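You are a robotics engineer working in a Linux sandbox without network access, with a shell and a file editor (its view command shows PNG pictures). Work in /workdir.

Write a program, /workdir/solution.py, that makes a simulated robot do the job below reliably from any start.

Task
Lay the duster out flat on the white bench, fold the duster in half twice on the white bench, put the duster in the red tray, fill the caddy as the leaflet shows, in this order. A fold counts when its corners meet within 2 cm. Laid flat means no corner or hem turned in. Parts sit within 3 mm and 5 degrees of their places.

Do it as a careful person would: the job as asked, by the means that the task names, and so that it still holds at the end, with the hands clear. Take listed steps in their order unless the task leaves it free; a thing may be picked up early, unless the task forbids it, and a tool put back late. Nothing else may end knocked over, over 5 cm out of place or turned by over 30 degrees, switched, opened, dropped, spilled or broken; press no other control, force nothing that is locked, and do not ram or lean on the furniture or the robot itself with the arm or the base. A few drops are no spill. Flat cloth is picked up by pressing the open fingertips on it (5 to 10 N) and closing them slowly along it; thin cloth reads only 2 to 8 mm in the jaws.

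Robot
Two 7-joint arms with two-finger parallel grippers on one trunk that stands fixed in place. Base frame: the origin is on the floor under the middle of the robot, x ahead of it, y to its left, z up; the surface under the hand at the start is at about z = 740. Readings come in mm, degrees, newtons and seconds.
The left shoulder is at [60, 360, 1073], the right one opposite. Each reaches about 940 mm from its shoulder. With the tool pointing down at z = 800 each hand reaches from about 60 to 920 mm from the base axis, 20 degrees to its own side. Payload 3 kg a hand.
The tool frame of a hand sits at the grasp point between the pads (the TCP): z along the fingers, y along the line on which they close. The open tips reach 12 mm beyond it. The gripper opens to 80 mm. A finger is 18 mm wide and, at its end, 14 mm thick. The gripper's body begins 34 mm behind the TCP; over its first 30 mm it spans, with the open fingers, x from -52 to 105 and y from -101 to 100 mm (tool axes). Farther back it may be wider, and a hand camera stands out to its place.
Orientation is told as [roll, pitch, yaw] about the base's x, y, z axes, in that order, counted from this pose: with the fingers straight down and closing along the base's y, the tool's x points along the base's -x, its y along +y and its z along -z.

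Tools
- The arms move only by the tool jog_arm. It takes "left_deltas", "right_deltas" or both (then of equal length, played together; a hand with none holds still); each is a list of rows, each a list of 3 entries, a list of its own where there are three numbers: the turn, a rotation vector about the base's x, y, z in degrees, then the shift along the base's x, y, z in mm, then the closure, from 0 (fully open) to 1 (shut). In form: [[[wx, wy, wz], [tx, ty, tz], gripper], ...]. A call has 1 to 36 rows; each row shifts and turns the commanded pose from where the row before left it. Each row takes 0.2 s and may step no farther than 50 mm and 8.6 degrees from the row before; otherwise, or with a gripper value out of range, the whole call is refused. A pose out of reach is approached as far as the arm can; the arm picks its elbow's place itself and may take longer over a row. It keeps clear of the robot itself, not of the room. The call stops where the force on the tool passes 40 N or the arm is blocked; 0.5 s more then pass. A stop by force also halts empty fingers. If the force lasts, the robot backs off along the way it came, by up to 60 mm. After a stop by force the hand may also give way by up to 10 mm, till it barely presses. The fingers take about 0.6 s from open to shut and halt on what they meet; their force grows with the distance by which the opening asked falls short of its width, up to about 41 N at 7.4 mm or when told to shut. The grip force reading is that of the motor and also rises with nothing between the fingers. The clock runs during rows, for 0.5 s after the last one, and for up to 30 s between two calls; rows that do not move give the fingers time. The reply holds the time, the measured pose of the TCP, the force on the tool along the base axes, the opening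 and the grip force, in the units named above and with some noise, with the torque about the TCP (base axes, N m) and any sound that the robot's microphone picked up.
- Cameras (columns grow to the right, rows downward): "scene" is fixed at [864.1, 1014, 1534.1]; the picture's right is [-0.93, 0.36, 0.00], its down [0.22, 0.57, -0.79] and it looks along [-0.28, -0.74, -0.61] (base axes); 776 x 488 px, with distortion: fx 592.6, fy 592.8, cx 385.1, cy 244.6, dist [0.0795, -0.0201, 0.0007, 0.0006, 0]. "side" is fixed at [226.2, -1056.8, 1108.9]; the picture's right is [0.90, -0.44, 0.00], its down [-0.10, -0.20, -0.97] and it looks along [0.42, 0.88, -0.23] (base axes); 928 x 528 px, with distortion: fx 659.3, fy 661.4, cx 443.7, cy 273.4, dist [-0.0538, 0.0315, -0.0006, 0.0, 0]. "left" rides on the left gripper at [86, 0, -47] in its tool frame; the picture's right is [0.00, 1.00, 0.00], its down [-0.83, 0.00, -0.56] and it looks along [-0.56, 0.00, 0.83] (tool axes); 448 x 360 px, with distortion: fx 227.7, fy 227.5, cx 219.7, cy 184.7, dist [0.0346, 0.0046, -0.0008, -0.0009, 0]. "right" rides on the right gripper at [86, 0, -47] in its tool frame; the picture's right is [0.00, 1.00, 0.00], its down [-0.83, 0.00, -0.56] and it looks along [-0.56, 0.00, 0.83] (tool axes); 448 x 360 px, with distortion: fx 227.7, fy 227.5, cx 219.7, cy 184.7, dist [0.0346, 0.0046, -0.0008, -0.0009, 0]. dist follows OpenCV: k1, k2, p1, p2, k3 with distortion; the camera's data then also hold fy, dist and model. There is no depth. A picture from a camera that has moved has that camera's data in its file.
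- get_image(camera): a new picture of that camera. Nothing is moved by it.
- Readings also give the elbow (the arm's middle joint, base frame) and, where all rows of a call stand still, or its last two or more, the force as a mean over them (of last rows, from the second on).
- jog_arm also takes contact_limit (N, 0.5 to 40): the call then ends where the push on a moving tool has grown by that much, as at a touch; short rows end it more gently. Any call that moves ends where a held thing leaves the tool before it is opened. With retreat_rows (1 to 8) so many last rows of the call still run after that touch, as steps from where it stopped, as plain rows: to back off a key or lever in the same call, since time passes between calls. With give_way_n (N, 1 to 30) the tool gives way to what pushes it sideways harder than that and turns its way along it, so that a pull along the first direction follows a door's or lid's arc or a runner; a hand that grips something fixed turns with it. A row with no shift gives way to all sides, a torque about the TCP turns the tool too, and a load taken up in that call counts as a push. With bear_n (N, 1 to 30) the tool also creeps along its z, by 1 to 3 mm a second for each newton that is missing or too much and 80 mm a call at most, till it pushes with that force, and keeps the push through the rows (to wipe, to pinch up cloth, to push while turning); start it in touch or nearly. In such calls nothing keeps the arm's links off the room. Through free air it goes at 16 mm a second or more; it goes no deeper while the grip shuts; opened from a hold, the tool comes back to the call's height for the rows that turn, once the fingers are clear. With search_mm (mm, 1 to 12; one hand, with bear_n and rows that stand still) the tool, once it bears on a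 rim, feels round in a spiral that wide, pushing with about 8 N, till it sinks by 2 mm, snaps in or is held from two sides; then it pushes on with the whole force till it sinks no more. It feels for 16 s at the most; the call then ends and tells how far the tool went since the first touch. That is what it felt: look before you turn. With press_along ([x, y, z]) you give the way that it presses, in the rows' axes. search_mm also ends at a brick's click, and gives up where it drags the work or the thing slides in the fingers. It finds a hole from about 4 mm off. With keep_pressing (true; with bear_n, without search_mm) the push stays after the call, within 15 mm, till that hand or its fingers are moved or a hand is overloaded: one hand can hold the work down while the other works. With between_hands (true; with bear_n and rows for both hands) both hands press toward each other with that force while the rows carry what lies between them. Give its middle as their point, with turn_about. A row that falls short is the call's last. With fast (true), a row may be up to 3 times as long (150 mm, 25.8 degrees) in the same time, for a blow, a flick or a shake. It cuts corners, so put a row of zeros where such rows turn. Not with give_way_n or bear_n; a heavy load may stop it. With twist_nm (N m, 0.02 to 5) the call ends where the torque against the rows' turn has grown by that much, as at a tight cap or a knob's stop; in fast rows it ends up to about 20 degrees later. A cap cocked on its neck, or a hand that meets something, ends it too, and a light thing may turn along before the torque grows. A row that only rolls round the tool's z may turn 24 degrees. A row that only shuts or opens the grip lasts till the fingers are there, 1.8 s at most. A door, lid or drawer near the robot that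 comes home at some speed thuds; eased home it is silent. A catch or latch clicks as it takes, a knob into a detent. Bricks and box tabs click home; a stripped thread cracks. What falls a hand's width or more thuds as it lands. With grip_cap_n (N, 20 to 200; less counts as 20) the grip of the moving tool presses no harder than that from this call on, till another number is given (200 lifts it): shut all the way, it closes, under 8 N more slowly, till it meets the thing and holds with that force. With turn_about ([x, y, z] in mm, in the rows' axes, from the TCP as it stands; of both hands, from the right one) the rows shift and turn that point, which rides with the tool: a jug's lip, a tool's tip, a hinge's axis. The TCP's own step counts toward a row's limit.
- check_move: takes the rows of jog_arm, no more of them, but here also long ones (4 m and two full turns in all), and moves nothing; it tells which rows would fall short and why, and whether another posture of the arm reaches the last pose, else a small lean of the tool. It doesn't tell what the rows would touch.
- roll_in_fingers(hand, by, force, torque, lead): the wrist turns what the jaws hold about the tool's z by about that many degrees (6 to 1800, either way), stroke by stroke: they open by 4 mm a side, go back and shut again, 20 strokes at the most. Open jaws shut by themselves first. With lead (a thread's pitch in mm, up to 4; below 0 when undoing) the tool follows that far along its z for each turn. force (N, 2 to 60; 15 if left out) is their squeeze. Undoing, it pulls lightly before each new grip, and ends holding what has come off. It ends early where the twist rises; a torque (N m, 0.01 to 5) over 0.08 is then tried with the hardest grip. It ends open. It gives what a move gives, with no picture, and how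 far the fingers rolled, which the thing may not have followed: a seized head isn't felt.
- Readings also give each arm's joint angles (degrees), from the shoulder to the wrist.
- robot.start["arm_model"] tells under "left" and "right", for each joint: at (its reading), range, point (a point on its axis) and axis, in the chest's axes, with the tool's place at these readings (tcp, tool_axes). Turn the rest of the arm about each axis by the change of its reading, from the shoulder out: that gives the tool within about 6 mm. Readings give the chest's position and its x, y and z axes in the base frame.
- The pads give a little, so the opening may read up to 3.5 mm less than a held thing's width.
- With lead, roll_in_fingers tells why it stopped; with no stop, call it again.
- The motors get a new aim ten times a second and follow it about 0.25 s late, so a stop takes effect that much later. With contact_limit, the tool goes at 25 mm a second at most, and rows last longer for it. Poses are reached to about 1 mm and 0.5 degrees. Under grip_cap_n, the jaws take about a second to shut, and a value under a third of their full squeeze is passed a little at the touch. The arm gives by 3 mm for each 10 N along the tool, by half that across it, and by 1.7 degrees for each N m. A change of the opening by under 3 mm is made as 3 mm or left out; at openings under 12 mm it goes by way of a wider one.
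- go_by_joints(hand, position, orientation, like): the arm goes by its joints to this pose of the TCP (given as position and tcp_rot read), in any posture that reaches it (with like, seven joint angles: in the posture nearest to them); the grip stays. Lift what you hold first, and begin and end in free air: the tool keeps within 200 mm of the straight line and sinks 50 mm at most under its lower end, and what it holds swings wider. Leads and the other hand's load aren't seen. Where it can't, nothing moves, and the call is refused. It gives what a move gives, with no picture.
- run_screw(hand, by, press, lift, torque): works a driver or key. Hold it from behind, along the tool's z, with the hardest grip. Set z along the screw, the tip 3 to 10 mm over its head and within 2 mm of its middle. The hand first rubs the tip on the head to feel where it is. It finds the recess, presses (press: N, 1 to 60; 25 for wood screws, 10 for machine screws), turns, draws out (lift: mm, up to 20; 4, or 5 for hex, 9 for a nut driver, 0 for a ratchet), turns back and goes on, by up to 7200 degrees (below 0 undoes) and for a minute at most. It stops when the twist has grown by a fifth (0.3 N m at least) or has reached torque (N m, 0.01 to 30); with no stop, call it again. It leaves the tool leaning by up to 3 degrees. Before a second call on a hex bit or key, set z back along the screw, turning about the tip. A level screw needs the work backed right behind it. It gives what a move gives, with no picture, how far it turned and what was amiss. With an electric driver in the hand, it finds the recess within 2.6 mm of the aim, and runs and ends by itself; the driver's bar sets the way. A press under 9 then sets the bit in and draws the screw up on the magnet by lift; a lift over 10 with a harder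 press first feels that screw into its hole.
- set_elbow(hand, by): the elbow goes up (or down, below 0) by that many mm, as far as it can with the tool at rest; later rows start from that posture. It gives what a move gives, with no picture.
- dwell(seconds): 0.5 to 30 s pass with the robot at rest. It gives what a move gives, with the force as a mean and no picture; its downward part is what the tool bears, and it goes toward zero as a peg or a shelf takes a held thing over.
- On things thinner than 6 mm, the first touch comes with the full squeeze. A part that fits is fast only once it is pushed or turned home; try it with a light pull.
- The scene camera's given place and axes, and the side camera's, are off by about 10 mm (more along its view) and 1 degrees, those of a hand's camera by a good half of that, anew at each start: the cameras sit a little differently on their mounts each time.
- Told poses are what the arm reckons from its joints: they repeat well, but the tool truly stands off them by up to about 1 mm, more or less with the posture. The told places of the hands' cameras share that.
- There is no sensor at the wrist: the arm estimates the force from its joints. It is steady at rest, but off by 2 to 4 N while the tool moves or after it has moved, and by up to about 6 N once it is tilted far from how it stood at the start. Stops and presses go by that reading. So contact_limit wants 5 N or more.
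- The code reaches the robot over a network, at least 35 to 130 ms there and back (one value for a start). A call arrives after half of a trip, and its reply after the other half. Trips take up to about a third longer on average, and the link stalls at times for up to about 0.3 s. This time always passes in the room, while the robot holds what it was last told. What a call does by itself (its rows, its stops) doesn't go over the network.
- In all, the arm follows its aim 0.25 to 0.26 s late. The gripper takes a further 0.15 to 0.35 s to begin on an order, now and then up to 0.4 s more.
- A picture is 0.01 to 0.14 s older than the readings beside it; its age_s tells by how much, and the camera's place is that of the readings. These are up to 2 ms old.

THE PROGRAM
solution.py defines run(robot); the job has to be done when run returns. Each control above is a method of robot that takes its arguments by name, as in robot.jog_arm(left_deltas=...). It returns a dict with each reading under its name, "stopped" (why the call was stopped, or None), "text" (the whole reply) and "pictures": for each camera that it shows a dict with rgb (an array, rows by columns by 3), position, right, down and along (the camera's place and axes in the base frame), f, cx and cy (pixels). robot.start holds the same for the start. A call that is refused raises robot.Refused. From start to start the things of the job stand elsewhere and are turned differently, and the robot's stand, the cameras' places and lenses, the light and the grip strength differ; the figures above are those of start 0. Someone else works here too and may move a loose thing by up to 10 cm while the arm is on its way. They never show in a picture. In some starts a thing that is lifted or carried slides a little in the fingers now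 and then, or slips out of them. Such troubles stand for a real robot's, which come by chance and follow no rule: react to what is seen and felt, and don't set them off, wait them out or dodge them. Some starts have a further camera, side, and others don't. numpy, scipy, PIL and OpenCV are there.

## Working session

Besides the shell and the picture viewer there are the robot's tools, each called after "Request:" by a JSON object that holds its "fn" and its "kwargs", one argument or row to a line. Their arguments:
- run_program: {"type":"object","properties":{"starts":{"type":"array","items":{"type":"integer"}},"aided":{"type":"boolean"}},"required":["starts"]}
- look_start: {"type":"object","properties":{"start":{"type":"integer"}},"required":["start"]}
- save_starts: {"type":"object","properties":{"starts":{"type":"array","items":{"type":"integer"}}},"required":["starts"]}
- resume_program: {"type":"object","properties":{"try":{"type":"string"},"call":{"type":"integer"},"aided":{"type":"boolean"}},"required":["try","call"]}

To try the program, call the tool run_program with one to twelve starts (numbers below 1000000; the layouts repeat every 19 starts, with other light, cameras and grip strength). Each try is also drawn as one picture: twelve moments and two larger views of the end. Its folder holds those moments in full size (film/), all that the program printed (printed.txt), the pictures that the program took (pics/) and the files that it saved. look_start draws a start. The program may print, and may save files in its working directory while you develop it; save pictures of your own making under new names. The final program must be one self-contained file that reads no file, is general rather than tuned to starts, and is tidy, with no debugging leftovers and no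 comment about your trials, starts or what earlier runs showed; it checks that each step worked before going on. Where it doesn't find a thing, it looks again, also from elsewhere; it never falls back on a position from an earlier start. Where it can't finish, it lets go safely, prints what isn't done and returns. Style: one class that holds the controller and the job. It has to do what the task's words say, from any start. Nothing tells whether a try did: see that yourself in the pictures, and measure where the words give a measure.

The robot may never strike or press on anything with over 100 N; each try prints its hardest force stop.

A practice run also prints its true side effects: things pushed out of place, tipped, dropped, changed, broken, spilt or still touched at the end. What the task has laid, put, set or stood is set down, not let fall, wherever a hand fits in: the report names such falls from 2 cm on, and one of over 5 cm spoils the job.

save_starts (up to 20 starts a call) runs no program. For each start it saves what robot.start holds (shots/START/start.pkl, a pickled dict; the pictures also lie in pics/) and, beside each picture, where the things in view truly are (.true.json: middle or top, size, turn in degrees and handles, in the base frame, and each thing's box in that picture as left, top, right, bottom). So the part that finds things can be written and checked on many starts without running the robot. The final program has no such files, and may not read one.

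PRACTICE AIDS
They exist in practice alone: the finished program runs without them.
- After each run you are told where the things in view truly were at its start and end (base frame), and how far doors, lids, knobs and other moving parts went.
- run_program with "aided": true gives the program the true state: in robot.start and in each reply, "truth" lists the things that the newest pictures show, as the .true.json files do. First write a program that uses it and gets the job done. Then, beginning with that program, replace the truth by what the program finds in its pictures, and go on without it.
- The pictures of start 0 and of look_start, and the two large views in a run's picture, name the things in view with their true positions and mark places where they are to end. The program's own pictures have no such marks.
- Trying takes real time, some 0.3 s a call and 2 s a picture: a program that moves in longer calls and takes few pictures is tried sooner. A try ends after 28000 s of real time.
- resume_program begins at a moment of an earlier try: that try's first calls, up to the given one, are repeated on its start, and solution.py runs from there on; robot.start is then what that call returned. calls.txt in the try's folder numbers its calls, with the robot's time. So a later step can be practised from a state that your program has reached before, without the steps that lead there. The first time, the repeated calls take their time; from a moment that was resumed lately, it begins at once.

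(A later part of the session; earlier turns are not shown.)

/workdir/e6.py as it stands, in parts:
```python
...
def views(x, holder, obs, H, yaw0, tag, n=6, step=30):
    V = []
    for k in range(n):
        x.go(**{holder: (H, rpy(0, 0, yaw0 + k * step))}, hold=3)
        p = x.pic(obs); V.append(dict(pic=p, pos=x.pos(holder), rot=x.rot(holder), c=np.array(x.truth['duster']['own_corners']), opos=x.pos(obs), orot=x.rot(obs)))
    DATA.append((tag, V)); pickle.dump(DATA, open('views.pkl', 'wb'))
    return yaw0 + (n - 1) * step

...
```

Request:
{"fn": "run_program", "kwargs": {
  "starts": [0,1,4,5,6,7,8,9,11,12,13,14],
  "aided": true
}}

```text
start 0: the program ran to its end; ended at 238 s after 139 calls; force stops 0; side effects: kit tray was pushed out of place; picture: runs/007_start0/film.png
truly, at the start (base frame, mm): duster middle [550.0, -4.0, 762.0], its own corners [[452.0, 65.0, 750.0], [511.0, -35.0, 742.0], [512.0, -84.0, 755.0], [622.0, 50.0, 741.0]], 28% lying open; white bench top [648.0, 50.0, 740.0], turned -90.0 degrees; red tray top [498.0, -275.0, 744.0], turned -90.0 degrees; cleaning caddy middle [621.0, 270.0, 757.0], turned -176.0 degrees; alcohol bottle middle [447.0, 396.0, 792.0], turned -6.0 degrees; swab tube middle [419.0, 326.0, 791.0], turned 10.0 degrees; contact cleaner can middle [482.0, 592.0, 794.0], turned -78.0 degrees; inspection loupe middle [414.0, 464.0, 769.0], turned 41.0 degrees; abrasive block middle [525.0, 416.0, 772.0], turned -118.0 degrees; grease pot middle [448.0, 218.0, 770.0], turned 63.0 degrees; terminal brush middle [355.0, 509.0, 781.0], turned -93.0 degrees; red tray middle [498.0, -275.0, 752.0], turned -90.0 degrees; leaflet middle [854.0, 342.0, 873.0], turned -87.0 degrees
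truly, at the end (base frame, mm): duster middle [651.0, -202.0, 751.0], its own corners [[723.0, -378.0, 752.0], [671.0, -60.0, 741.0], [694.0, -36.0, 748.0], [532.0, -272.0, 741.0]], 41% lying open; white bench top [648.0, 50.0, 740.0], turned -90.0 degrees; red tray top [876.0, -343.0, 744.0], turned -90.0 degrees; cleaning caddy middle [621.0, 270.0, 757.0], turned -176.0 degrees; alcohol bottle middle [447.0, 396.0, 792.0], turned -6.0 degrees; swab tube middle [419.0, 326.0, 791.0], turned 10.0 degrees; contact cleaner can middle [482.0, 592.0, 794.0], turned -78.0 degrees; inspection loupe middle [414.0, 464.0, 769.0], turned 41.0 degrees; abrasive block middle [525.0, 416.0, 772.0], turned -118.0 degrees; grease pot middle [448.0, 218.0, 770.0], turned 63.0 degrees; terminal brush middle [355.0, 509.0, 781.0], turned -93.0 degrees

start 1: the program ran to its end; ended at 224 s after 134 calls; force stops 0; side effects: kit tray was pushed out of place; picture: runs/007_start1/film.png
truly, at the start (base frame, mm): duster middle [618.0, -84.0, 762.0], its own corners [[515.0, -71.0, 747.0], [587.0, -127.0, 741.0], [587.0, -180.0, 749.0], [633.0, 16.0, 741.0]], 21% lying open; white bench top [698.0, -50.0, 740.0], turned -90.0 degrees; red tray top [548.0, -375.0, 744.0], turned -90.0 degrees; cleaning caddy middle [615.0, 269.0, 757.0], turned 142.0 degrees; alcohol bottle middle [440.0, 329.0, 792.0], turned 83.0 degrees; swab tube middle [372.0, 362.0, 791.0], turned -125.0 degrees; contact cleaner can middle [422.0, 74.0, 794.0], turned 111.0 degrees; inspection loupe middle [432.0, 415.0, 769.0], turned 81.0 degrees; abrasive block middle [587.0, 87.0, 772.0], turned -123.0 degrees; grease pot middle [399.0, 484.0, 770.0], turned 10.0 degrees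; terminal brush middle [522.0, 475.0, 781.0], turned 139.0 degrees; leaflet middle [860.0, 168.0, 873.0], turned -90.0 degrees; red tray middle [548.0, -375.0, 752.0], turned -90.0 degrees
truly, at the end (base frame, mm): duster middle [468.0, -198.0, 758.0], its own corners [[497.0, -131.0, 741.0], [471.0, -148.0, 746.0], [572.0, -145.0, 741.0], [413.0, -285.0, 741.0]], 23% lying open; white bench top [698.0, -50.0, 740.0], turned -90.0 degrees; red tray top [904.0, -445.0, 744.0], turned -90.0 degrees; cleaning caddy middle [615.0, 269.0, 757.0], turned 142.0 degrees; alcohol bottle middle [440.0, 329.0, 792.0], turned 83.0 degrees; swab tube middle [372.0, 362.0, 791.0], turned -125.0 degrees; contact cleaner can middle [422.0, 74.0, 794.0], turned 111.0 degrees; inspection loupe middle [432.0, 415.0, 769.0], turned 81.0 degrees; abrasive block middle [587.0, 87.0, 772.0], turned -123.0 degrees; grease pot middle [399.0, 484.0, 770.0], turned 10.0 degrees; terminal brush middle [522.0, 475.0, 781.0], turned 139.0 degrees

start 4: the program ran to its end; ended at 186 s after 96 calls; force stops 0; side effects: kit tray was pushed out of place; picture: runs/007_start4/film.png
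truly, at the start (base frame, mm): duster middle [583.0, -17.0, 761.0], its own corners [[490.0, 55.0, 741.0], [559.0, -33.0, 741.0], [547.0, -68.0, 751.0], [652.0, 66.0, 741.0]], 25% lying open; white bench top [648.0, 50.0, 740.0], turned -90.0 degrees; red tray top [498.0, -275.0, 744.0], turned -90.0 degrees; cleaning caddy middle [615.0, 296.0, 757.0], turned 35.0 degrees; alcohol bottle middle [328.0, 433.0, 792.0], turned -119.0 degrees; swab tube middle [339.0, 507.0, 791.0], turned 49.0 degrees; contact cleaner can middle [431.0, 587.0, 794.0], turned -142.0 degrees; inspection loupe middle [403.0, 330.0, 769.0], turned 61.0 degrees; abrasive block middle [401.0, 247.0, 772.0], turned -85.0 degrees; grease pot middle [445.0, 458.0, 770.0], turned -86.0 degrees; terminal brush middle [536.0, 133.0, 781.0], turned 44.0 degrees; red tray middle [498.0, -275.0, 752.0], turned -90.0 degrees
truly, at the end (base frame, mm): duster middle [599.0, -271.0, 743.0], its own corners [[722.0, -68.0, 744.0], [694.0, -390.0, 741.0], [387.0, -394.0, 743.0], [718.0, -356.0, 741.0]], 53% lying open; white bench top [648.0, 50.0, 740.0], turned -90.0 degrees; red tray top [873.0, -343.0, 744.0], turned -90.0 degrees; cleaning caddy middle [615.0, 296.0, 757.0], turned 35.0 degrees; alcohol bottle middle [328.0, 433.0, 792.0], turned -119.0 degrees; swab tube middle [339.0, 507.0, 791.0], turned 49.0 degrees; contact cleaner can middle [431.0, 587.0, 794.0], turned -142.0 degrees; inspection loupe middle [403.0, 330.0, 769.0], turned 61.0 degrees; abrasive block middle [401.0, 247.0, 772.0], turned -85.0 degrees; grease pot middle [445.0, 458.0, 770.0], turned -86.0 degrees; terminal brush middle [536.0, 133.0, 781.0], turned 44.0 degrees

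start 5: the program ran to its end; ended at 340 s after 223 calls; force stops 0; side effects: kit tray was pushed out of place; picture: runs/007_start5/film.png
truly, at the start (base frame, mm): duster middle [614.0, -78.0, 764.0], its own corners [[524.0, -16.0, 752.0], [551.0, -94.0, 742.0], [565.0, -138.0, 741.0], [667.0, -25.0, 741.0]], 23% lying open; white bench top [748.0, -50.0, 740.0], turned -90.0 degrees; red tray top [598.0, -375.0, 744.0], turned -90.0 degrees; cleaning caddy middle [704.0, 179.0, 757.0], turned 116.0 degrees; alcohol bottle middle [466.0, 270.0, 792.0], turned 69.0 degrees; swab tube middle [494.0, 371.0, 791.0], turned 94.0 degrees; contact cleaner can middle [554.0, 224.0, 794.0], turned 12.0 degrees; inspection loupe middle [516.0, 74.0, 769.0], turned -83.0 degrees; abrasive block middle [478.0, 438.0, 772.0], turned 157.0 degrees; grease pot middle [601.0, 347.0, 770.0], turned -19.0 degrees; terminal brush middle [539.0, 133.0, 781.0], turned 179.0 degrees; red tray middle [598.0, -375.0, 752.0], turned -90.0 degrees; leaflet middle [953.0, 213.0, 873.0], turned -98.0 degrees
truly, at the end (base frame, mm): duster middle [467.0, -184.0, 760.0], its own corners [[430.0, -94.0, 741.0], [481.0, -224.0, 741.0], [655.0, -197.0, 753.0], [463.0, -222.0, 741.0]], 21% lying open; white bench top [748.0, -50.0, 740.0], turned -90.0 degrees; red tray top [953.0, -445.0, 744.0], turned -90.0 degrees; cleaning caddy middle [704.0, 179.0, 757.0], turned 116.0 degrees; alcohol bottle middle [466.0, 270.0, 792.0], turned 69.0 degrees; swab tube middle [494.0, 371.0, 791.0], turned 94.0 degrees; contact cleaner can middle [554.0, 224.0, 794.0], turned 12.0 degrees; inspection loupe middle [516.0, 74.0, 769.0], turned -83.0 degrees; abrasive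 block middle [478.0, 438.0, 772.0], turned 157.0 degrees; grease pot middle [601.0, 347.0, 770.0], turned -19.0 degrees; terminal brush middle [539.0, 133.0, 781.0], turned 179.0 degrees

start 6: the program ran to its end; ended at 585 s after 434 calls; force stops 0; side effects: kit tray was pushed out of place; picture: runs/007_start6/film.png
truly, at the start (base frame, mm): duster middle [617.0, -48.0, 763.0], its own corners [[518.0, 3.0, 746.0], [578.0, -75.0, 754.0], [577.0, -117.0, 745.0], [719.0, 10.0, 741.0]], 26% lying open; white bench top [698.0, 0.0, 740.0], turned -90.0 degrees; red tray top [548.0, -325.0, 744.0], turned -90.0 degrees; cleaning caddy middle [701.0, 246.0, 757.0], turned 70.0 degrees; alcohol bottle middle [502.0, 254.0, 792.0], turned 150.0 degrees; swab tube middle [438.0, 487.0, 791.0], turned -97.0 degrees; contact cleaner can middle [570.0, 231.0, 794.0], turned -176.0 degrees; inspection loupe middle [408.0, 149.0, 769.0], turned 174.0 degrees; abrasive block middle [434.0, 304.0, 772.0], turned 128.0 degrees; grease pot middle [507.0, 113.0, 770.0], turned 92.0 degrees; terminal brush middle [496.0, 439.0, 781.0], turned 4.0 degrees; red tray middle [548.0, -325.0, 752.0], turned -90.0 degrees
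truly, at the end (base frame, mm): duster middle [456.0, -153.0, 757.0], its own corners [[387.0, -230.0, 741.0], [463.0, -64.0, 750.0], [461.0, -168.0, 742.0], [588.0, -201.0, 741.0]], 25% lying open; white bench top [698.0, 0.0, 740.0], turned -90.0 degrees; red tray top [903.0, -395.0, 744.0], turned -90.0 degrees; cleaning caddy middle [701.0, 246.0, 757.0], turned 70.0 degrees; alcohol bottle middle [502.0, 254.0, 792.0], turned 150.0 degrees; swab tube middle [438.0, 487.0, 791.0], turned -97.0 degrees; contact cleaner can middle [570.0, 231.0, 794.0], turned -176.0 degrees; inspection loupe middle [408.0, 150.0, 769.0], turned 174.0 degrees; abrasive block middle [434.0, 304.0, 772.0], turned 128.0 degrees; grease pot middle [507.0, 113.0, 770.0], turned 92.0 degrees; terminal brush middle [496.0, 439.0, 781.0], turned 4.0 degrees

start 7: the program ran to its end; ended at 250 s after 137 calls; force stops 0; side effects: kit tray was pushed out of place; picture: runs/007_start7/film.png
truly, at the start (base frame, mm): duster middle [589.0, -24.0, 762.0], its own corners [[516.0, 68.0, 741.0], [571.0, -38.0, 741.0], [597.0, -191.0, 741.0], [631.0, 47.0, 741.0]], 31% lying open; white bench top [648.0, -50.0, 740.0], turned -90.0 degrees; red tray top [498.0, -375.0, 744.0], turned -90.0 degrees; cleaning caddy middle [595.0, 293.0, 757.0], turned 95.0 degrees; alcohol bottle middle [500.0, 473.0, 792.0], turned 126.0 degrees; swab tube middle [451.0, 308.0, 791.0], turned 71.0 degrees; contact cleaner can middle [332.0, 104.0, 794.0], turned 123.0 degrees; inspection loupe middle [445.0, 389.0, 769.0], turned 157.0 degrees; abrasive block middle [427.0, 66.0, 772.0], turned 92.0 degrees; grease pot middle [493.0, 70.0, 770.0], turned -123.0 degrees;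 terminal brush middle [440.0, 205.0, 781.0], turned 92.0 degrees; leaflet middle [809.0, 313.0, 873.0], turned -91.0 degrees; red tray middle [498.0, -375.0, 752.0], turned -90.0 degrees
truly, at the end (base frame, mm): duster middle [681.0, -288.0, 751.0], its own corners [[739.0, -360.0, 749.0], [640.0, -448.0, 752.0], [642.0, -367.0, 742.0], [695.0, -61.0, 743.0]], 38% lying open; white bench top [648.0, -50.0, 740.0], turned -90.0 degrees; red tray top [870.0, -450.0, 744.0], turned -93.0 degrees; cleaning caddy middle [595.0, 293.0, 757.0], turned 95.0 degrees; alcohol bottle middle [500.0, 473.0, 792.0], turned 126.0 degrees; swab tube middle [451.0, 308.0, 791.0], turned 71.0 degrees; contact cleaner can middle [332.0, 104.0, 794.0], turned 123.0 degrees; inspection loupe middle [445.0, 389.0, 769.0], turned 157.0 degrees; abrasive block middle [427.0, 66.0, 772.0], turned 92.0 degrees; grease pot middle [493.0, 70.0, 770.0], turned -123.0 degrees; terminal brush middle [440.0, 205.0, 781.0], turned 92.0 degrees

start 8: the program ran to its end; ended at 245 s after 130 calls; force stops 2, the hardest at 40 N; side effects: kit tray was pushed out of place; picture: runs/007_start8/film.png
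truly, at the start (base frame, mm): duster middle [676.0, 35.0, 765.0], its own corners [[589.0, 96.0, 752.0], [617.0, 19.0, 755.0], [612.0, -38.0, 741.0], [725.0, 128.0, 741.0]], 23% lying open; white bench top [748.0, 50.0, 740.0], turned -90.0 degrees; red tray top [598.0, -275.0, 744.0], turned -90.0 degrees; cleaning caddy middle [729.0, 270.0, 757.0], turned 75.0 degrees; alcohol bottle middle [626.0, 464.0, 792.0], turned 160.0 degrees; swab tube middle [537.0, 111.0, 791.0], turned -91.0 degrees; contact cleaner can middle [494.0, 430.0, 794.0], turned -141.0 degrees; inspection loupe middle [531.0, 255.0, 769.0], turned 39.0 degrees; abrasive block middle [595.0, 558.0, 772.0], turned 48.0 degrees; grease pot middle [707.0, 508.0, 770.0], turned 25.0 degrees; terminal brush middle [563.0, 491.0, 781.0], turned -69.0 degrees; red tray middle [598.0, -275.0, 752.0], turned -90.0 degrees
truly, at the end (base frame, mm): duster middle [592.0, -197.0, 741.0], its own corners [[745.0, -378.0, 741.0], [415.0, -344.0, 741.0], [442.0, -17.0, 741.0], [764.0, -57.0, 753.0]], 100% lying open; white bench top [748.0, 50.0, 740.0], turned -90.0 degrees; red tray top [953.0, -343.0, 744.0], turned -90.0 degrees; cleaning caddy middle [729.0, 270.0, 757.0], turned 75.0 degrees; alcohol bottle middle [626.0, 464.0, 792.0], turned 160.0 degrees; swab tube middle [537.0, 111.0, 791.0], turned -91.0 degrees; contact cleaner can middle [494.0, 430.0, 794.0], turned -141.0 degrees; inspection loupe middle [531.0, 255.0, 769.0], turned 39.0 degrees; abrasive block middle [595.0, 558.0, 772.0], turned 48.0 degrees; grease pot middle [707.0, 508.0, 770.0], turned 25.0 degrees; terminal brush middle [563.0, 491.0, 781.0], turned -69.0 degrees; red tray middle [953.0, -343.0, 752.0],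 turned -90.0 degrees

start 9: the program ran to its end; ended at 260 s after 124 calls; force stops 7, the hardest at 66 N; side effects: kit tray was pushed out of place; picture: runs/007_start9/film.png
truly, at the start (base frame, mm): duster middle [452.0, -127.0, 763.0], its own corners [[359.0, -64.0, 752.0], [406.0, -143.0, 757.0], [414.0, -190.0, 756.0], [524.0, -72.0, 741.0]], 26% lying open; white bench top [598.0, -50.0, 740.0], turned -90.0 degrees; red tray top [448.0, -375.0, 744.0], turned -90.0 degrees; cleaning caddy middle [528.0, 171.0, 757.0], turned 105.0 degrees; alcohol bottle middle [351.0, 209.0, 792.0], turned 8.0 degrees; swab tube middle [381.0, 494.0, 791.0], turned -41.0 degrees; contact cleaner can middle [332.0, 322.0, 794.0], turned -30.0 degrees; inspection loupe middle [395.0, 305.0, 769.0], turned 2.0 degrees; abrasive block middle [563.0, 401.0, 772.0], turned 174.0 degrees; grease pot middle [388.0, 53.0, 770.0], turned 99.0 degrees; terminal brush middle [477.0, 453.0, 781.0], turned -1.0 degrees; red tray middle [448.0, -375.0, 752.0], turned -90.0 degrees; leaflet middle [780.0, 196.0, 873.0], turned -89.0 degrees
truly, at the end (base frame, mm): duster middle [531.0, -219.0, 741.0], its own corners [[697.0, -54.0, 746.0], [368.0, -74.0, 741.0], [368.0, -386.0, 748.0], [689.0, -369.0, 751.0]], 100% lying open; white bench top [598.0, -50.0, 740.0], turned -90.0 degrees; red tray top [769.0, -499.0, 744.0], turned -76.0 degrees; cleaning caddy middle [528.0, 171.0, 757.0], turned 105.0 degrees; alcohol bottle middle [351.0, 209.0, 792.0], turned 8.0 degrees; swab tube middle [381.0, 494.0, 791.0], turned -41.0 degrees; contact cleaner can middle [332.0, 322.0, 794.0], turned -30.0 degrees; inspection loupe middle [395.0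, 305.0, 769.0], turned 2.0 degrees; abrasive block middle [563.0, 401.0, 772.0], turned 174.0 degrees; grease pot middle [388.0, 56.0, 770.0], turned 98.0 degrees; terminal brush middle [477.0, 453.0, 781.0], turned -1.0 degrees; red tray middle [769.0, -499.0, 752.0], turned -76.0 degrees; leaflet middle [803.0, 201.0, 873.0], turned -83.0 degrees

start 11: the program ran to its end; ended at 268 s after 142 calls; force stops 0; side effects: kit tray was pushed out of place; picture: runs/007_start11/film.png
truly, at the start (base frame, mm): duster middle [617.0, -5.0, 761.0], its own corners [[540.0, 79.0, 751.0], [565.0, -13.0, 742.0], [547.0, -124.0, 748.0], [746.0, 44.0, 741.0]], 30% lying open; white bench top [698.0, 0.0, 740.0], turned -90.0 degrees; red tray top [548.0, -325.0, 744.0], turned -90.0 degrees; cleaning caddy middle [706.0, 382.0, 757.0], turned 72.0 degrees; alcohol bottle middle [485.0, 178.0, 792.0], turned 109.0 degrees; swab tube middle [462.0, 60.0, 791.0], turned 84.0 degrees; contact cleaner can middle [551.0, 440.0, 794.0], turned 44.0 degrees; inspection loupe middle [571.0, 275.0, 769.0], turned 163.0 degrees; abrasive block middle [684.0, 214.0, 772.0], turned 76.0 degrees; grease pot middle [469.0, 431.0, 770.0], turned -172.0 degrees; terminal brush middle [451.0, 275.0, 781.0], turned -37.0 degrees; red tray middle [548.0, -325.0, 752.0], turned -90.0 degrees
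truly, at the end (base frame, mm): duster middle [641.0, -303.0, 753.0], its own corners [[578.0, -472.0, 741.0], [681.0, -383.0, 761.0], [626.0, -81.0, 750.0], [694.0, -378.0, 741.0]], 31% lying open; white bench top [698.0, 0.0, 740.0], turned -90.0 degrees; red tray top [904.0, -396.0, 744.0], turned -90.0 degrees; cleaning caddy middle [706.0, 382.0, 757.0], turned 72.0 degrees; alcohol bottle middle [485.0, 178.0, 792.0], turned 109.0 degrees; swab tube middle [462.0, 60.0, 791.0], turned 84.0 degrees; contact cleaner can middle [551.0, 440.0, 794.0], turned 44.0 degrees; inspection loupe middle [571.0, 275.0, 769.0], turned 163.0 degrees; abrasive block middle [684.0, 214.0, 772.0], turned 76.0 degrees; grease pot middle [469.0, 431.0, 770.0], turned -172.0 degrees; terminal brush middle [451.0, 275.0, 781.0], turned -37.0 degrees

start 12: the program ran to its end; ended at 237 s after 118 calls; force stops 0; side effects: kit tray was pushed out of place; picture: runs/007_start12/film.png
truly, at the start (base frame, mm): duster middle [670.0, 71.0, 764.0], its own corners [[584.0, 146.0, 745.0], [614.0, 53.0, 741.0], [631.0, 34.0, 751.0], [733.0, 156.0, 741.0]], 25% lying open; white bench top [698.0, 50.0, 740.0], turned -90.0 degrees; red tray top [548.0, -275.0, 744.0], turned -90.0 degrees; cleaning caddy middle [692.0, 369.0, 757.0], turned -61.0 degrees; alcohol bottle middle [384.0, 392.0, 792.0], turned 174.0 degrees; swab tube middle [554.0, 440.0, 791.0], turned 85.0 degrees; contact cleaner can middle [542.0, 288.0, 794.0], turned 110.0 degrees; inspection loupe middle [551.0, 186.0, 769.0], turned -135.0 degrees; abrasive block middle [401.0, 565.0, 772.0], turned -20.0 degrees; grease pot middle [457.0, 496.0, 770.0], turned 156.0 degrees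; terminal brush middle [424.0, 233.0, 781.0], turned -162.0 degrees; red tray middle [548.0, -275.0, 752.0], turned -90.0 degrees
truly, at the end (base frame, mm): duster middle [576.0, -192.0, 765.0], its own corners [[543.0, -155.0, 752.0], [485.0, -192.0, 741.0], [615.0, -146.0, 749.0], [542.0, -208.0, 741.0]], 17% lying open; white bench top [698.0, 50.0, 740.0], turned -90.0 degrees; red tray top [903.0, -346.0, 744.0], turned -90.0 degrees; cleaning caddy middle [692.0, 369.0, 757.0], turned -61.0 degrees; alcohol bottle middle [384.0, 392.0, 792.0], turned 174.0 degrees; swab tube middle [554.0, 440.0, 791.0], turned 85.0 degrees; contact cleaner can middle [542.0, 288.0, 794.0], turned 110.0 degrees; inspection loupe middle [551.0, 186.0, 769.0], turned -135.0 degrees; abrasive block middle [401.0, 565.0, 772.0], turned -20.0 degrees; grease pot middle [457.0, 496.0, 770.0], turned 156.0 degrees; terminal brush middle [424.0, 233.0, 781.0], turned -162.0 degrees

start 13: the program ran to its end; ended at 276 s after 138 calls; force stops 6, the hardest at 40 N; side effects: kit tray was pushed out of place; picture: runs/007_start13/film.png
truly, at the start (base frame, mm): duster middle [653.0, 4.0, 761.0], its own corners [[553.0, 67.0, 760.0], [603.0, -29.0, 757.0], [617.0, -88.0, 774.0], [732.0, 54.0, 741.0]], 29% lying open; white bench top [698.0, 0.0, 740.0], turned -90.0 degrees; red tray top [548.0, -325.0, 744.0], turned -90.0 degrees; cleaning caddy middle [687.0, 360.0, 757.0], turned -128.0 degrees; alcohol bottle middle [385.0, 302.0, 792.0], turned -64.0 degrees; swab tube middle [496.0, 564.0, 791.0], turned -122.0 degrees; contact cleaner can middle [603.0, 117.0, 794.0], turned 169.0 degrees; inspection loupe middle [453.0, 428.0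, 769.0], turned 112.0 degrees; abrasive block middle [527.0, 83.0, 772.0], turned 88.0 degrees; grease pot middle [495.0, 359.0, 770.0], turned -13.0 degrees; terminal brush middle [507.0, 269.0, 781.0], turned -56.0 degrees; red tray middle [548.0, -325.0, 752.0], turned -90.0 degrees
truly, at the end (base frame, mm): duster middle [552.0, -192.0, 742.0], its own corners [[405.0, -10.0, 746.0], [373.0, -338.0, 741.0], [703.0, -368.0, 741.0], [723.0, -55.0, 741.0]], 99% lying open; white bench top [698.0, 0.0, 740.0], turned -90.0 degrees; red tray top [903.0, -394.0, 744.0], turned -90.0 degrees; cleaning caddy middle [687.0, 360.0, 757.0], turned -128.0 degrees; alcohol bottle middle [385.0, 302.0, 792.0], turned -64.0 degrees; swab tube middle [496.0, 564.0, 791.0], turned -122.0 degrees; contact cleaner can middle [603.0, 117.0, 794.0], turned 169.0 degrees; inspection loupe middle [453.0, 428.0, 769.0], turned 112.0 degrees; abrasive block middle [527.0, 83.0, 772.0], turned 88.0 degrees; grease pot middle [495.0, 359.0, 770.0], turned -13.0 degrees; terminal brush middle [507.0, 269.0, 781.0], turned -56.0 degrees; red tray middle [903.0, -394.0, 752.0], turned -90.0 degrees; leaflet middle [918.0, 259.0, 873.0], turned -90.0 degrees

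start 14: the program ran to its end; ended at 357 s after 234 calls; force stops 0; side effects: kit tray was pushed out of place; picture: runs/007_start14/film.png
truly, at the start (base frame, mm): duster middle [607.0, -3.0, 762.0], its own corners [[516.0, 66.0, 750.0], [580.0, -25.0, 741.0], [570.0, -126.0, 741.0], [670.0, 80.0, 741.0]], 26% lying open; white bench top [698.0, 50.0, 740.0], turned -90.0 degrees; red tray top [548.0, -275.0, 744.0], turned -90.0 degrees; cleaning caddy middle [620.0, 453.0, 757.0], turned 106.0 degrees; alcohol bottle middle [478.0, 474.0, 792.0], turned 65.0 degrees; swab tube middle [490.0, 606.0, 791.0], turned 148.0 degrees; contact cleaner can middle [523.0, 145.0, 794.0], turned -116.0 degrees; inspection loupe middle [450.0, 317.0, 769.0], turned 26.0 degrees; abrasive block middle [518.0, 225.0, 772.0], turned 93.0 degrees; grease pot middle [440.0, 192.0, 770.0], turned -119.0 degrees; terminal brush middle [653.0, 139.0, 781.0], turned -38.0 degrees; red tray middle [548.0, -275.0, 752.0], turned -90.0 degrees; leaflet middle [835.0, 369.0, 873.0], turned -92.0 degrees
truly, at the end (base frame, mm): duster middle [467.0, -201.0, 761.0], its own corners [[452.0, -126.0, 741.0], [590.0, -241.0, 741.0], [565.0, -226.0, 761.0], [374.0, -153.0, 741.0]], 20% lying open; white bench top [698.0, 50.0, 740.0], turned -90.0 degrees; red tray top [903.0, -344.0, 744.0], turned -90.0 degrees; cleaning caddy middle [620.0, 453.0, 757.0], turned 106.0 degrees; alcohol bottle middle [478.0, 474.0, 792.0], turned 65.0 degrees; swab tube middle [490.0, 606.0, 791.0], turned 148.0 degrees; contact cleaner can middle [523.0, 145.0, 794.0], turned -116.0 degrees; inspection loupe middle [450.0, 317.0, 769.0], turned 26.0 degrees; abrasive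 block middle [518.0, 225.0, 772.0], turned 93.0 degrees; grease pot middle [440.0, 192.0, 770.0], turned -119.0 degrees; terminal brush middle [653.0, 139.0, 781.0], turned -38.0 degrees
```

```bash
cd /workdir; for d in runs/007_*; do echo $d $(grep -c PINCH $d/log.txt) $(grep -c REL $d/log.txt) $(grep -c 'air grasp' $d/log.txt) $(grep 'first lay' $d/log.txt | sed 's/.*open//') $(tail -1 $d/log.txt | cut -c1-14); done; grep -h -e SHORT -e STOP runs/007*/log.txt | cut -c15-150 | sed 's/[0-9.]\+/N/g' | sort | uniq -c | sort -rn | head
```

```text
runs/007_start0 0 0 3 0.42 0.41 [234.5| 1124]
runs/007_start1 0 0 3 0.42 [217.8| 1031]
runs/007_start11 0 0 4 0.52 0.31 [265.1| 1331]
runs/007_start12 0 0 4 0.39 [226.0| 1154]
runs/007_start13 20 14 1 0.96 [275.8| 1062]
runs/007_start14 0 0 2 [357.4| 1003]
runs/007_start4 0 0 3 0.53 [183.4| 1006]
runs/007_start5 0 0 2 0.45 [339.8| 1004]
runs/007_start6 0 0 2 [585.2| 1004]
runs/007_start7 0 0 4 0.38 [247.2| 1199]
runs/007_start8 13 8 2 0.72 [244.9| 1064]
runs/007_start9 17 16 1 0.95 [260.3| 1093]
    232 SHORT ['right hand out of reach, approached as far as the arm can: row N (row N: joint N, N at its end (N is at the shoulder); short by 
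     43 SHORT ["right hand out of reach, approached as far as the arm can: row N (row N: the arm would meet the robot's body; short by N mm a
     17 SHORT ['left hand out of reach, approached as far as the arm can: row N (row N: joint N, N at its end (N is at the shoulder); short by N
     15 SHORT ['left hand out of reach, approached as far as the arm can: row N (row N: joint N at its end (N is at the shoulder); short by N 
     14 SHORT ['left hand out of reach, approached as far as the arm can: row N (row N: the arm would meet the other arm; short by N mm and N
      6 STOP stopped in row N (left hand): the force on the tool changed by as much as was asked; the c
      4 STOP stopped in row N (right hand): the force on the tool passed its limit at N N (the reading
      4 SHORT ['left hand out of reach, approached as far as the arm can: row N (row N: the arm is stretched; short by N mm and N degrees)',
      4 SHORT ["right hand out of reach, approached as far as the arm can: row N (row N: the arm would meet the robot's body; short by N mm 
      3 STOP stopped in row N (right hand): the force on the tool changed by as much as was asked; the 
```

```bash
cd /workdir
for s in 0 4 12; do echo == $s; cut -c1-125 runs/007_start$s/log.txt | sed 's/hand out of reach, approached as far as the arm can//' | head -22 | grep -v -e touch -e near -e 'pinch ' -e turned; done; grep -h -e PINCH runs/007*/log.txt | cut -c21- | python3 -c "
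import sys,json,collections
D=collections.defaultdict(list)
for l in sys.stdin:
    j=json.loads(l); D[(j['kind'],j['s'])].append((j['out'],j['z'],j['w']) if j['ok'] else 'X')
for k in sorted(D): print(k,D[k])"; grep -h -e REL runs/007*/log.txt | cut -c19- | python3 -c "
import sys,json,collections
D=collections.defaultdict(list)
for l in sys.stdin:
    j=json.loads(l); D[j['rel']].append((j['kind'],j['s'],j['tipz'],int(j['d'][0]),int(j['d'][2]),j['side']))
for k in sorted(D): print(k,D[k])"
```

```text
== 0
[ 14.7|   25]  [[452, 65, 750], [511, -35, 742], [512, -84, 755], [622, 50, 741]] top 815.0 open 0.28
[ 27.0|   73]  right [499.2, -151.4, 1246.6] [0.2, 0.1, -100.0] F [0.3, -3.0, -1.2] w 3.5 40.6 None
[ 35.7|  128] hang [[397, -189, 1040], [487, -225, 1038], [523, -169, 1160], [485, -119, 1064]] top 1266.0 open 0.13
[ 46.1|  179] air grasp left [471.7, -85.6, 1055.2] [0.8, 75.0, 115.6] F [0.8, 2.5, 1.6] w 2.0 40.3 None
[ 64.7|  284] corner hang [[478, -106, 954], [496, -85, 1253], [534, -57, 948], [497, -158, 810]] top 1261.0 open 0.14
[ 64.7|  284] yaw -36.66665989090137
[ 75.0|  330] side grasp right [485.1, -152.0, 964.6] [1.4, 79.9, -103.5] F [-3.8, -7.5, -0.6] w 3.5 41.1 None
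[ 75.0|  330] side [[502, -92, 955], [512, -109, 1253], [482, -167, 952], [462, -24, 813]] top 1261.0 open 0.12
[ 78.2|  352] two [[491, -319, 1050], [501, -104, 1113], [491, -353, 1118], [551, -368, 899]] top 1133.0 open 0.17
[ 79.7|  363] STOP stopped in row 5 (left hand): the force on the tool changed by as much as was asked; the c
[ 79.7|  363] stretched 269.40037119499294
[ 96.0|  445] first lay [[675, -347, 743], [689, -54, 749], [752, -350, 741], [546, -425, 741]] top 769.0 open 0.42
[ 98.9|  448]  [[675, -347, 743], [689, -54, 749], [752, -350, 741], [546, -425, 741]] top 769.0 open 0.42
[114.5|  512]  right [498.1, -151.7, 1246.4] [-0.4, 0.1, -99.7] F [-1.0, 0.4, 1.7] w 2.5 41.1 None
[123.1|  570] hang [[529, -118, 1119], [459, -195, 1060], [475, -130, 984], [487, -123, 1017]] top 1262.0 open 0.13
== 4
[ 13.6|   26]  [[490, 55, 741], [559, -33, 741], [547, -68, 751], [652, 66, 741]] top 808.0 open 0.25
[ 26.7|   90]  right [498.5, -150.8, 1246.6] [-0.3, 0.0, -99.5] F [0.0, 0.0, -0.2] w 4.3 39.8 None
[ 35.8|  153] hang [[394, -178, 1084], [495, -168, 1082], [495, -146, 1145], [434, -124, 1216]] top 1269.0 open 0.15
[ 50.3|  245] air grasp left [500.6, -132.9, 1100.0] [0.1, 75.1, 115.2] F [-0.2, -0.7, 0.9] w 0.0 0.0 None
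[ 60.7|  310]  [[443, -112, 741], [490, -200, 741], [533, -226, 748], [536, -151, 741]] top 807.0 open 0.27
[ 72.2|  372]  right [498.5, -150.1, 1246.5] [0.0, 0.5, -99.7] F [-0.1, 0.5, -0.2] w 4.0 4.7 None
[ 81.3|  442] hang [[417, -147, 1087], [537, -142, 1035], [520, -135, 1128], [483, -163, 1162]] top 1282.0 open 0.13
[ 90.4|  503] SHORT ['left : row 7 (row 7: the arm would meet the other ar
[ 91.3|  510] SHORT ['left : row 1 (row 1: the arm would meet the other ar
[ 92.7|  516] air grasp left [415.9, -8.3, 1088.5] [1.8, 79.5, 115.2] F [-1.7, -0.6, 1.1] w 0.0 30.8 None
[104.2|  581]  [[452, -141, 741], [490, -216, 741], [544, -215, 754], [522, -195, 755]] top 828.0 open 0.19
[115.7|  650]  right [498.7, -151.1, 1247.3] [-0.6, 0.2, -99.9] F [-0.5, 0.4, -0.3] w 5.3 40.0 None
== 12
[ 14.9|   26]  [[584, 146, 745], [614, 53, 741], [631, 34, 751], [733, 156, 741]] top 815.0 open 0.25
[ 29.5|   92]  right [499.0, -150.6, 1245.6] [-0.2, 0.0, -99.9] F [-0.1, -0.5, -0.2] w 4.0 34.1 None
[ 38.7|  149] hang [[392, -188, 1124], [508, -233, 1060], [493, -144, 1155], [463, -118, 1157]] top 1272.0 open 0.15
[ 49.1|  206] air grasp left [463.2, -107.1, 1067.0] [0.0, 75.3, 115.1] F [3.4, 0.7, 1.0] w 1.9 34.0 None
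[ 68.7|  311] corner hang [[468, -59, 987], [493, -78, 1243], [570, -103, 944], [507, -180, 831]] top 1266.0 open 0.15
[ 68.7|  311] yaw 17.454031674527073
[ 81.3|  369] side grasp right [500.2, -162.7, 957.6] [-0.5, 79.6, -105.9] F [2.1, 0.0, 0.0] w 3.4 15.6 None
[ 81.3|  369] side [[553, -87, 985], [521, -91, 1243], [497, -177, 947], [465, -93, 830]] top 1265.0 open 0.11
[ 84.5|  393] two [[519, -331, 1034], [512, -87, 1103], [491, -350, 1119], [488, -380, 949]] top 1140.0 open 0.19
[ 86.7|  408] STOP stopped in row 8 (left hand): the force on the tool changed by as much as was asked; the c
[ 86.7|  408] stretched 292.5034187834392
[102.1|  484] first lay [[629, -342, 741], [691, -48, 751], [726, -360, 749], [572, -443, 741]] top 781.0 open 0.39
[104.5|  486]  [[629, -342, 741], [691, -48, 751], [726, -360, 749], [572, -443, 741]] top 781.0 open 0.39
[118.9|  550]  right [498.4, -150.6, 1246.6] [-0.7, 0.3, -99.9] F [-0.9, -1.2, -0.1] w 4.2 34.2 None
[128.9|  618] hang [[509, -147, 1154], [450, -166, 1078], [538, -64, 1187], [563, -124, 1031]] top 1271.0 open 0.12
('diag', 16) [(0, -13, 2.0), (0, -6, 1.4), (0, -10, 1.7), (1, -3, 2.8), (0, -8, 2.1), (1, -13, 2.8), (0, -13, 2.5), (1, -13, 1.9)]
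('diag', 22) ['X', (0, -3, 2.8), 'X', (0, -11, 1.7), (0, -13, 2.5), (0, -14, 1.9), (1, -10, 1.9), (0, -11, 1.5)]
('diag', 30) [(1, -13, 2.1), (0, -13, 2.1), (0, 1, 2.6)]
('p12', 16) [(1, -13, 2.5), (4, -17, 2.0), 'X', (0, -9, 2.1), (0, -2, 1.8), (0, -11, 1.9), 'X']
('p12', 22) [(0, -14, 2.5), 'X', 'X', (0, -9, 2.1), (1, -13, 1.9)]
('p12', 30) [(1, -13, 2.0), (0, -12, 2.0), (0, -11, 1.9), (0, 1, 2.0)]
('p22', 16) ['X', (-8, 0, 8.7), (0, -12, 1.7), 'X', (1, -14, 1.7)]
('p22', 22) [(-1, 6, 2.2), 'X', 'X', (-11, -15, 2.4)]
('p22', 30) [(0, -12, 2.0), (16, -20, 2.0), (0, -13, 2.7), (0, -14, 1.9), (0, -13, 1.9), (0, -8, 1.9)]
A [('diag', 16, -6, 24, 4, 334), ('p12', 30, -12, 10, 6, 310), ('diag', 22, -3, 42, 10, 324), ('p12', 16, -17, -1, 0, 319), ('diag', 16, -3, 43, 0, 321), ('diag', 22, -11, 21, 0, 331), ('p12', 16, -2, 16, 0, 334), ('diag', 30, -13, 33, 12, 322), ('p12', 16, -11, 15, 0, 338), ('p22', 30, -20, 28, 10, 300), ('p12', 30, -11, 25, 4, 320), ('diag', 22, -14, 30, 12, 325), ('diag', 22, -10, -8, 11, 282), ('p22', 22, -15, 13, 13, 308), ('p22', 30, -14, -19, 15, 263), ('diag', 16, -13, -12, 6, 279)]
B [('diag', 16, -10, 24, 0, 328), ('p22', 16, -12, 3, 8, 321), ('diag', 16, -13, 34, 10, 323), ('p12', 16, -9, 21, 13, 324), ('diag', 30, 1, 7, 110, 274), ('diag', 22, -11, 25, 0, 332)]
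C [('p12', 22, -14, 34, 0, 331), ('p12', 16, -13, 11, 8, 326), ('diag', 16, -13, 33, 12, 324), ('p12', 22, -9, 14, 0, 332), ('p22', 30, -13, 19, 13, 309), ('p22', 16, -14, -9, 12, 277)]
D [('p22', 22, 6, 22, 0, 337), ('p12', 30, -13, 45, 10, 331), ('p22', 16, 0, 18, 0, 334), ('diag', 16, -13, 43, 10, 329), ('diag', 16, -8, 17, 6, 334), ('diag', 22, -13, -5, 16, 284), ('p12', 22, -13, 6, 10, 302), ('p12', 30, 1, 25, 13, 321), ('p22', 30, -8, 16, 5, 330), ('p22', 30, -13, 7, 10, 321)]
```

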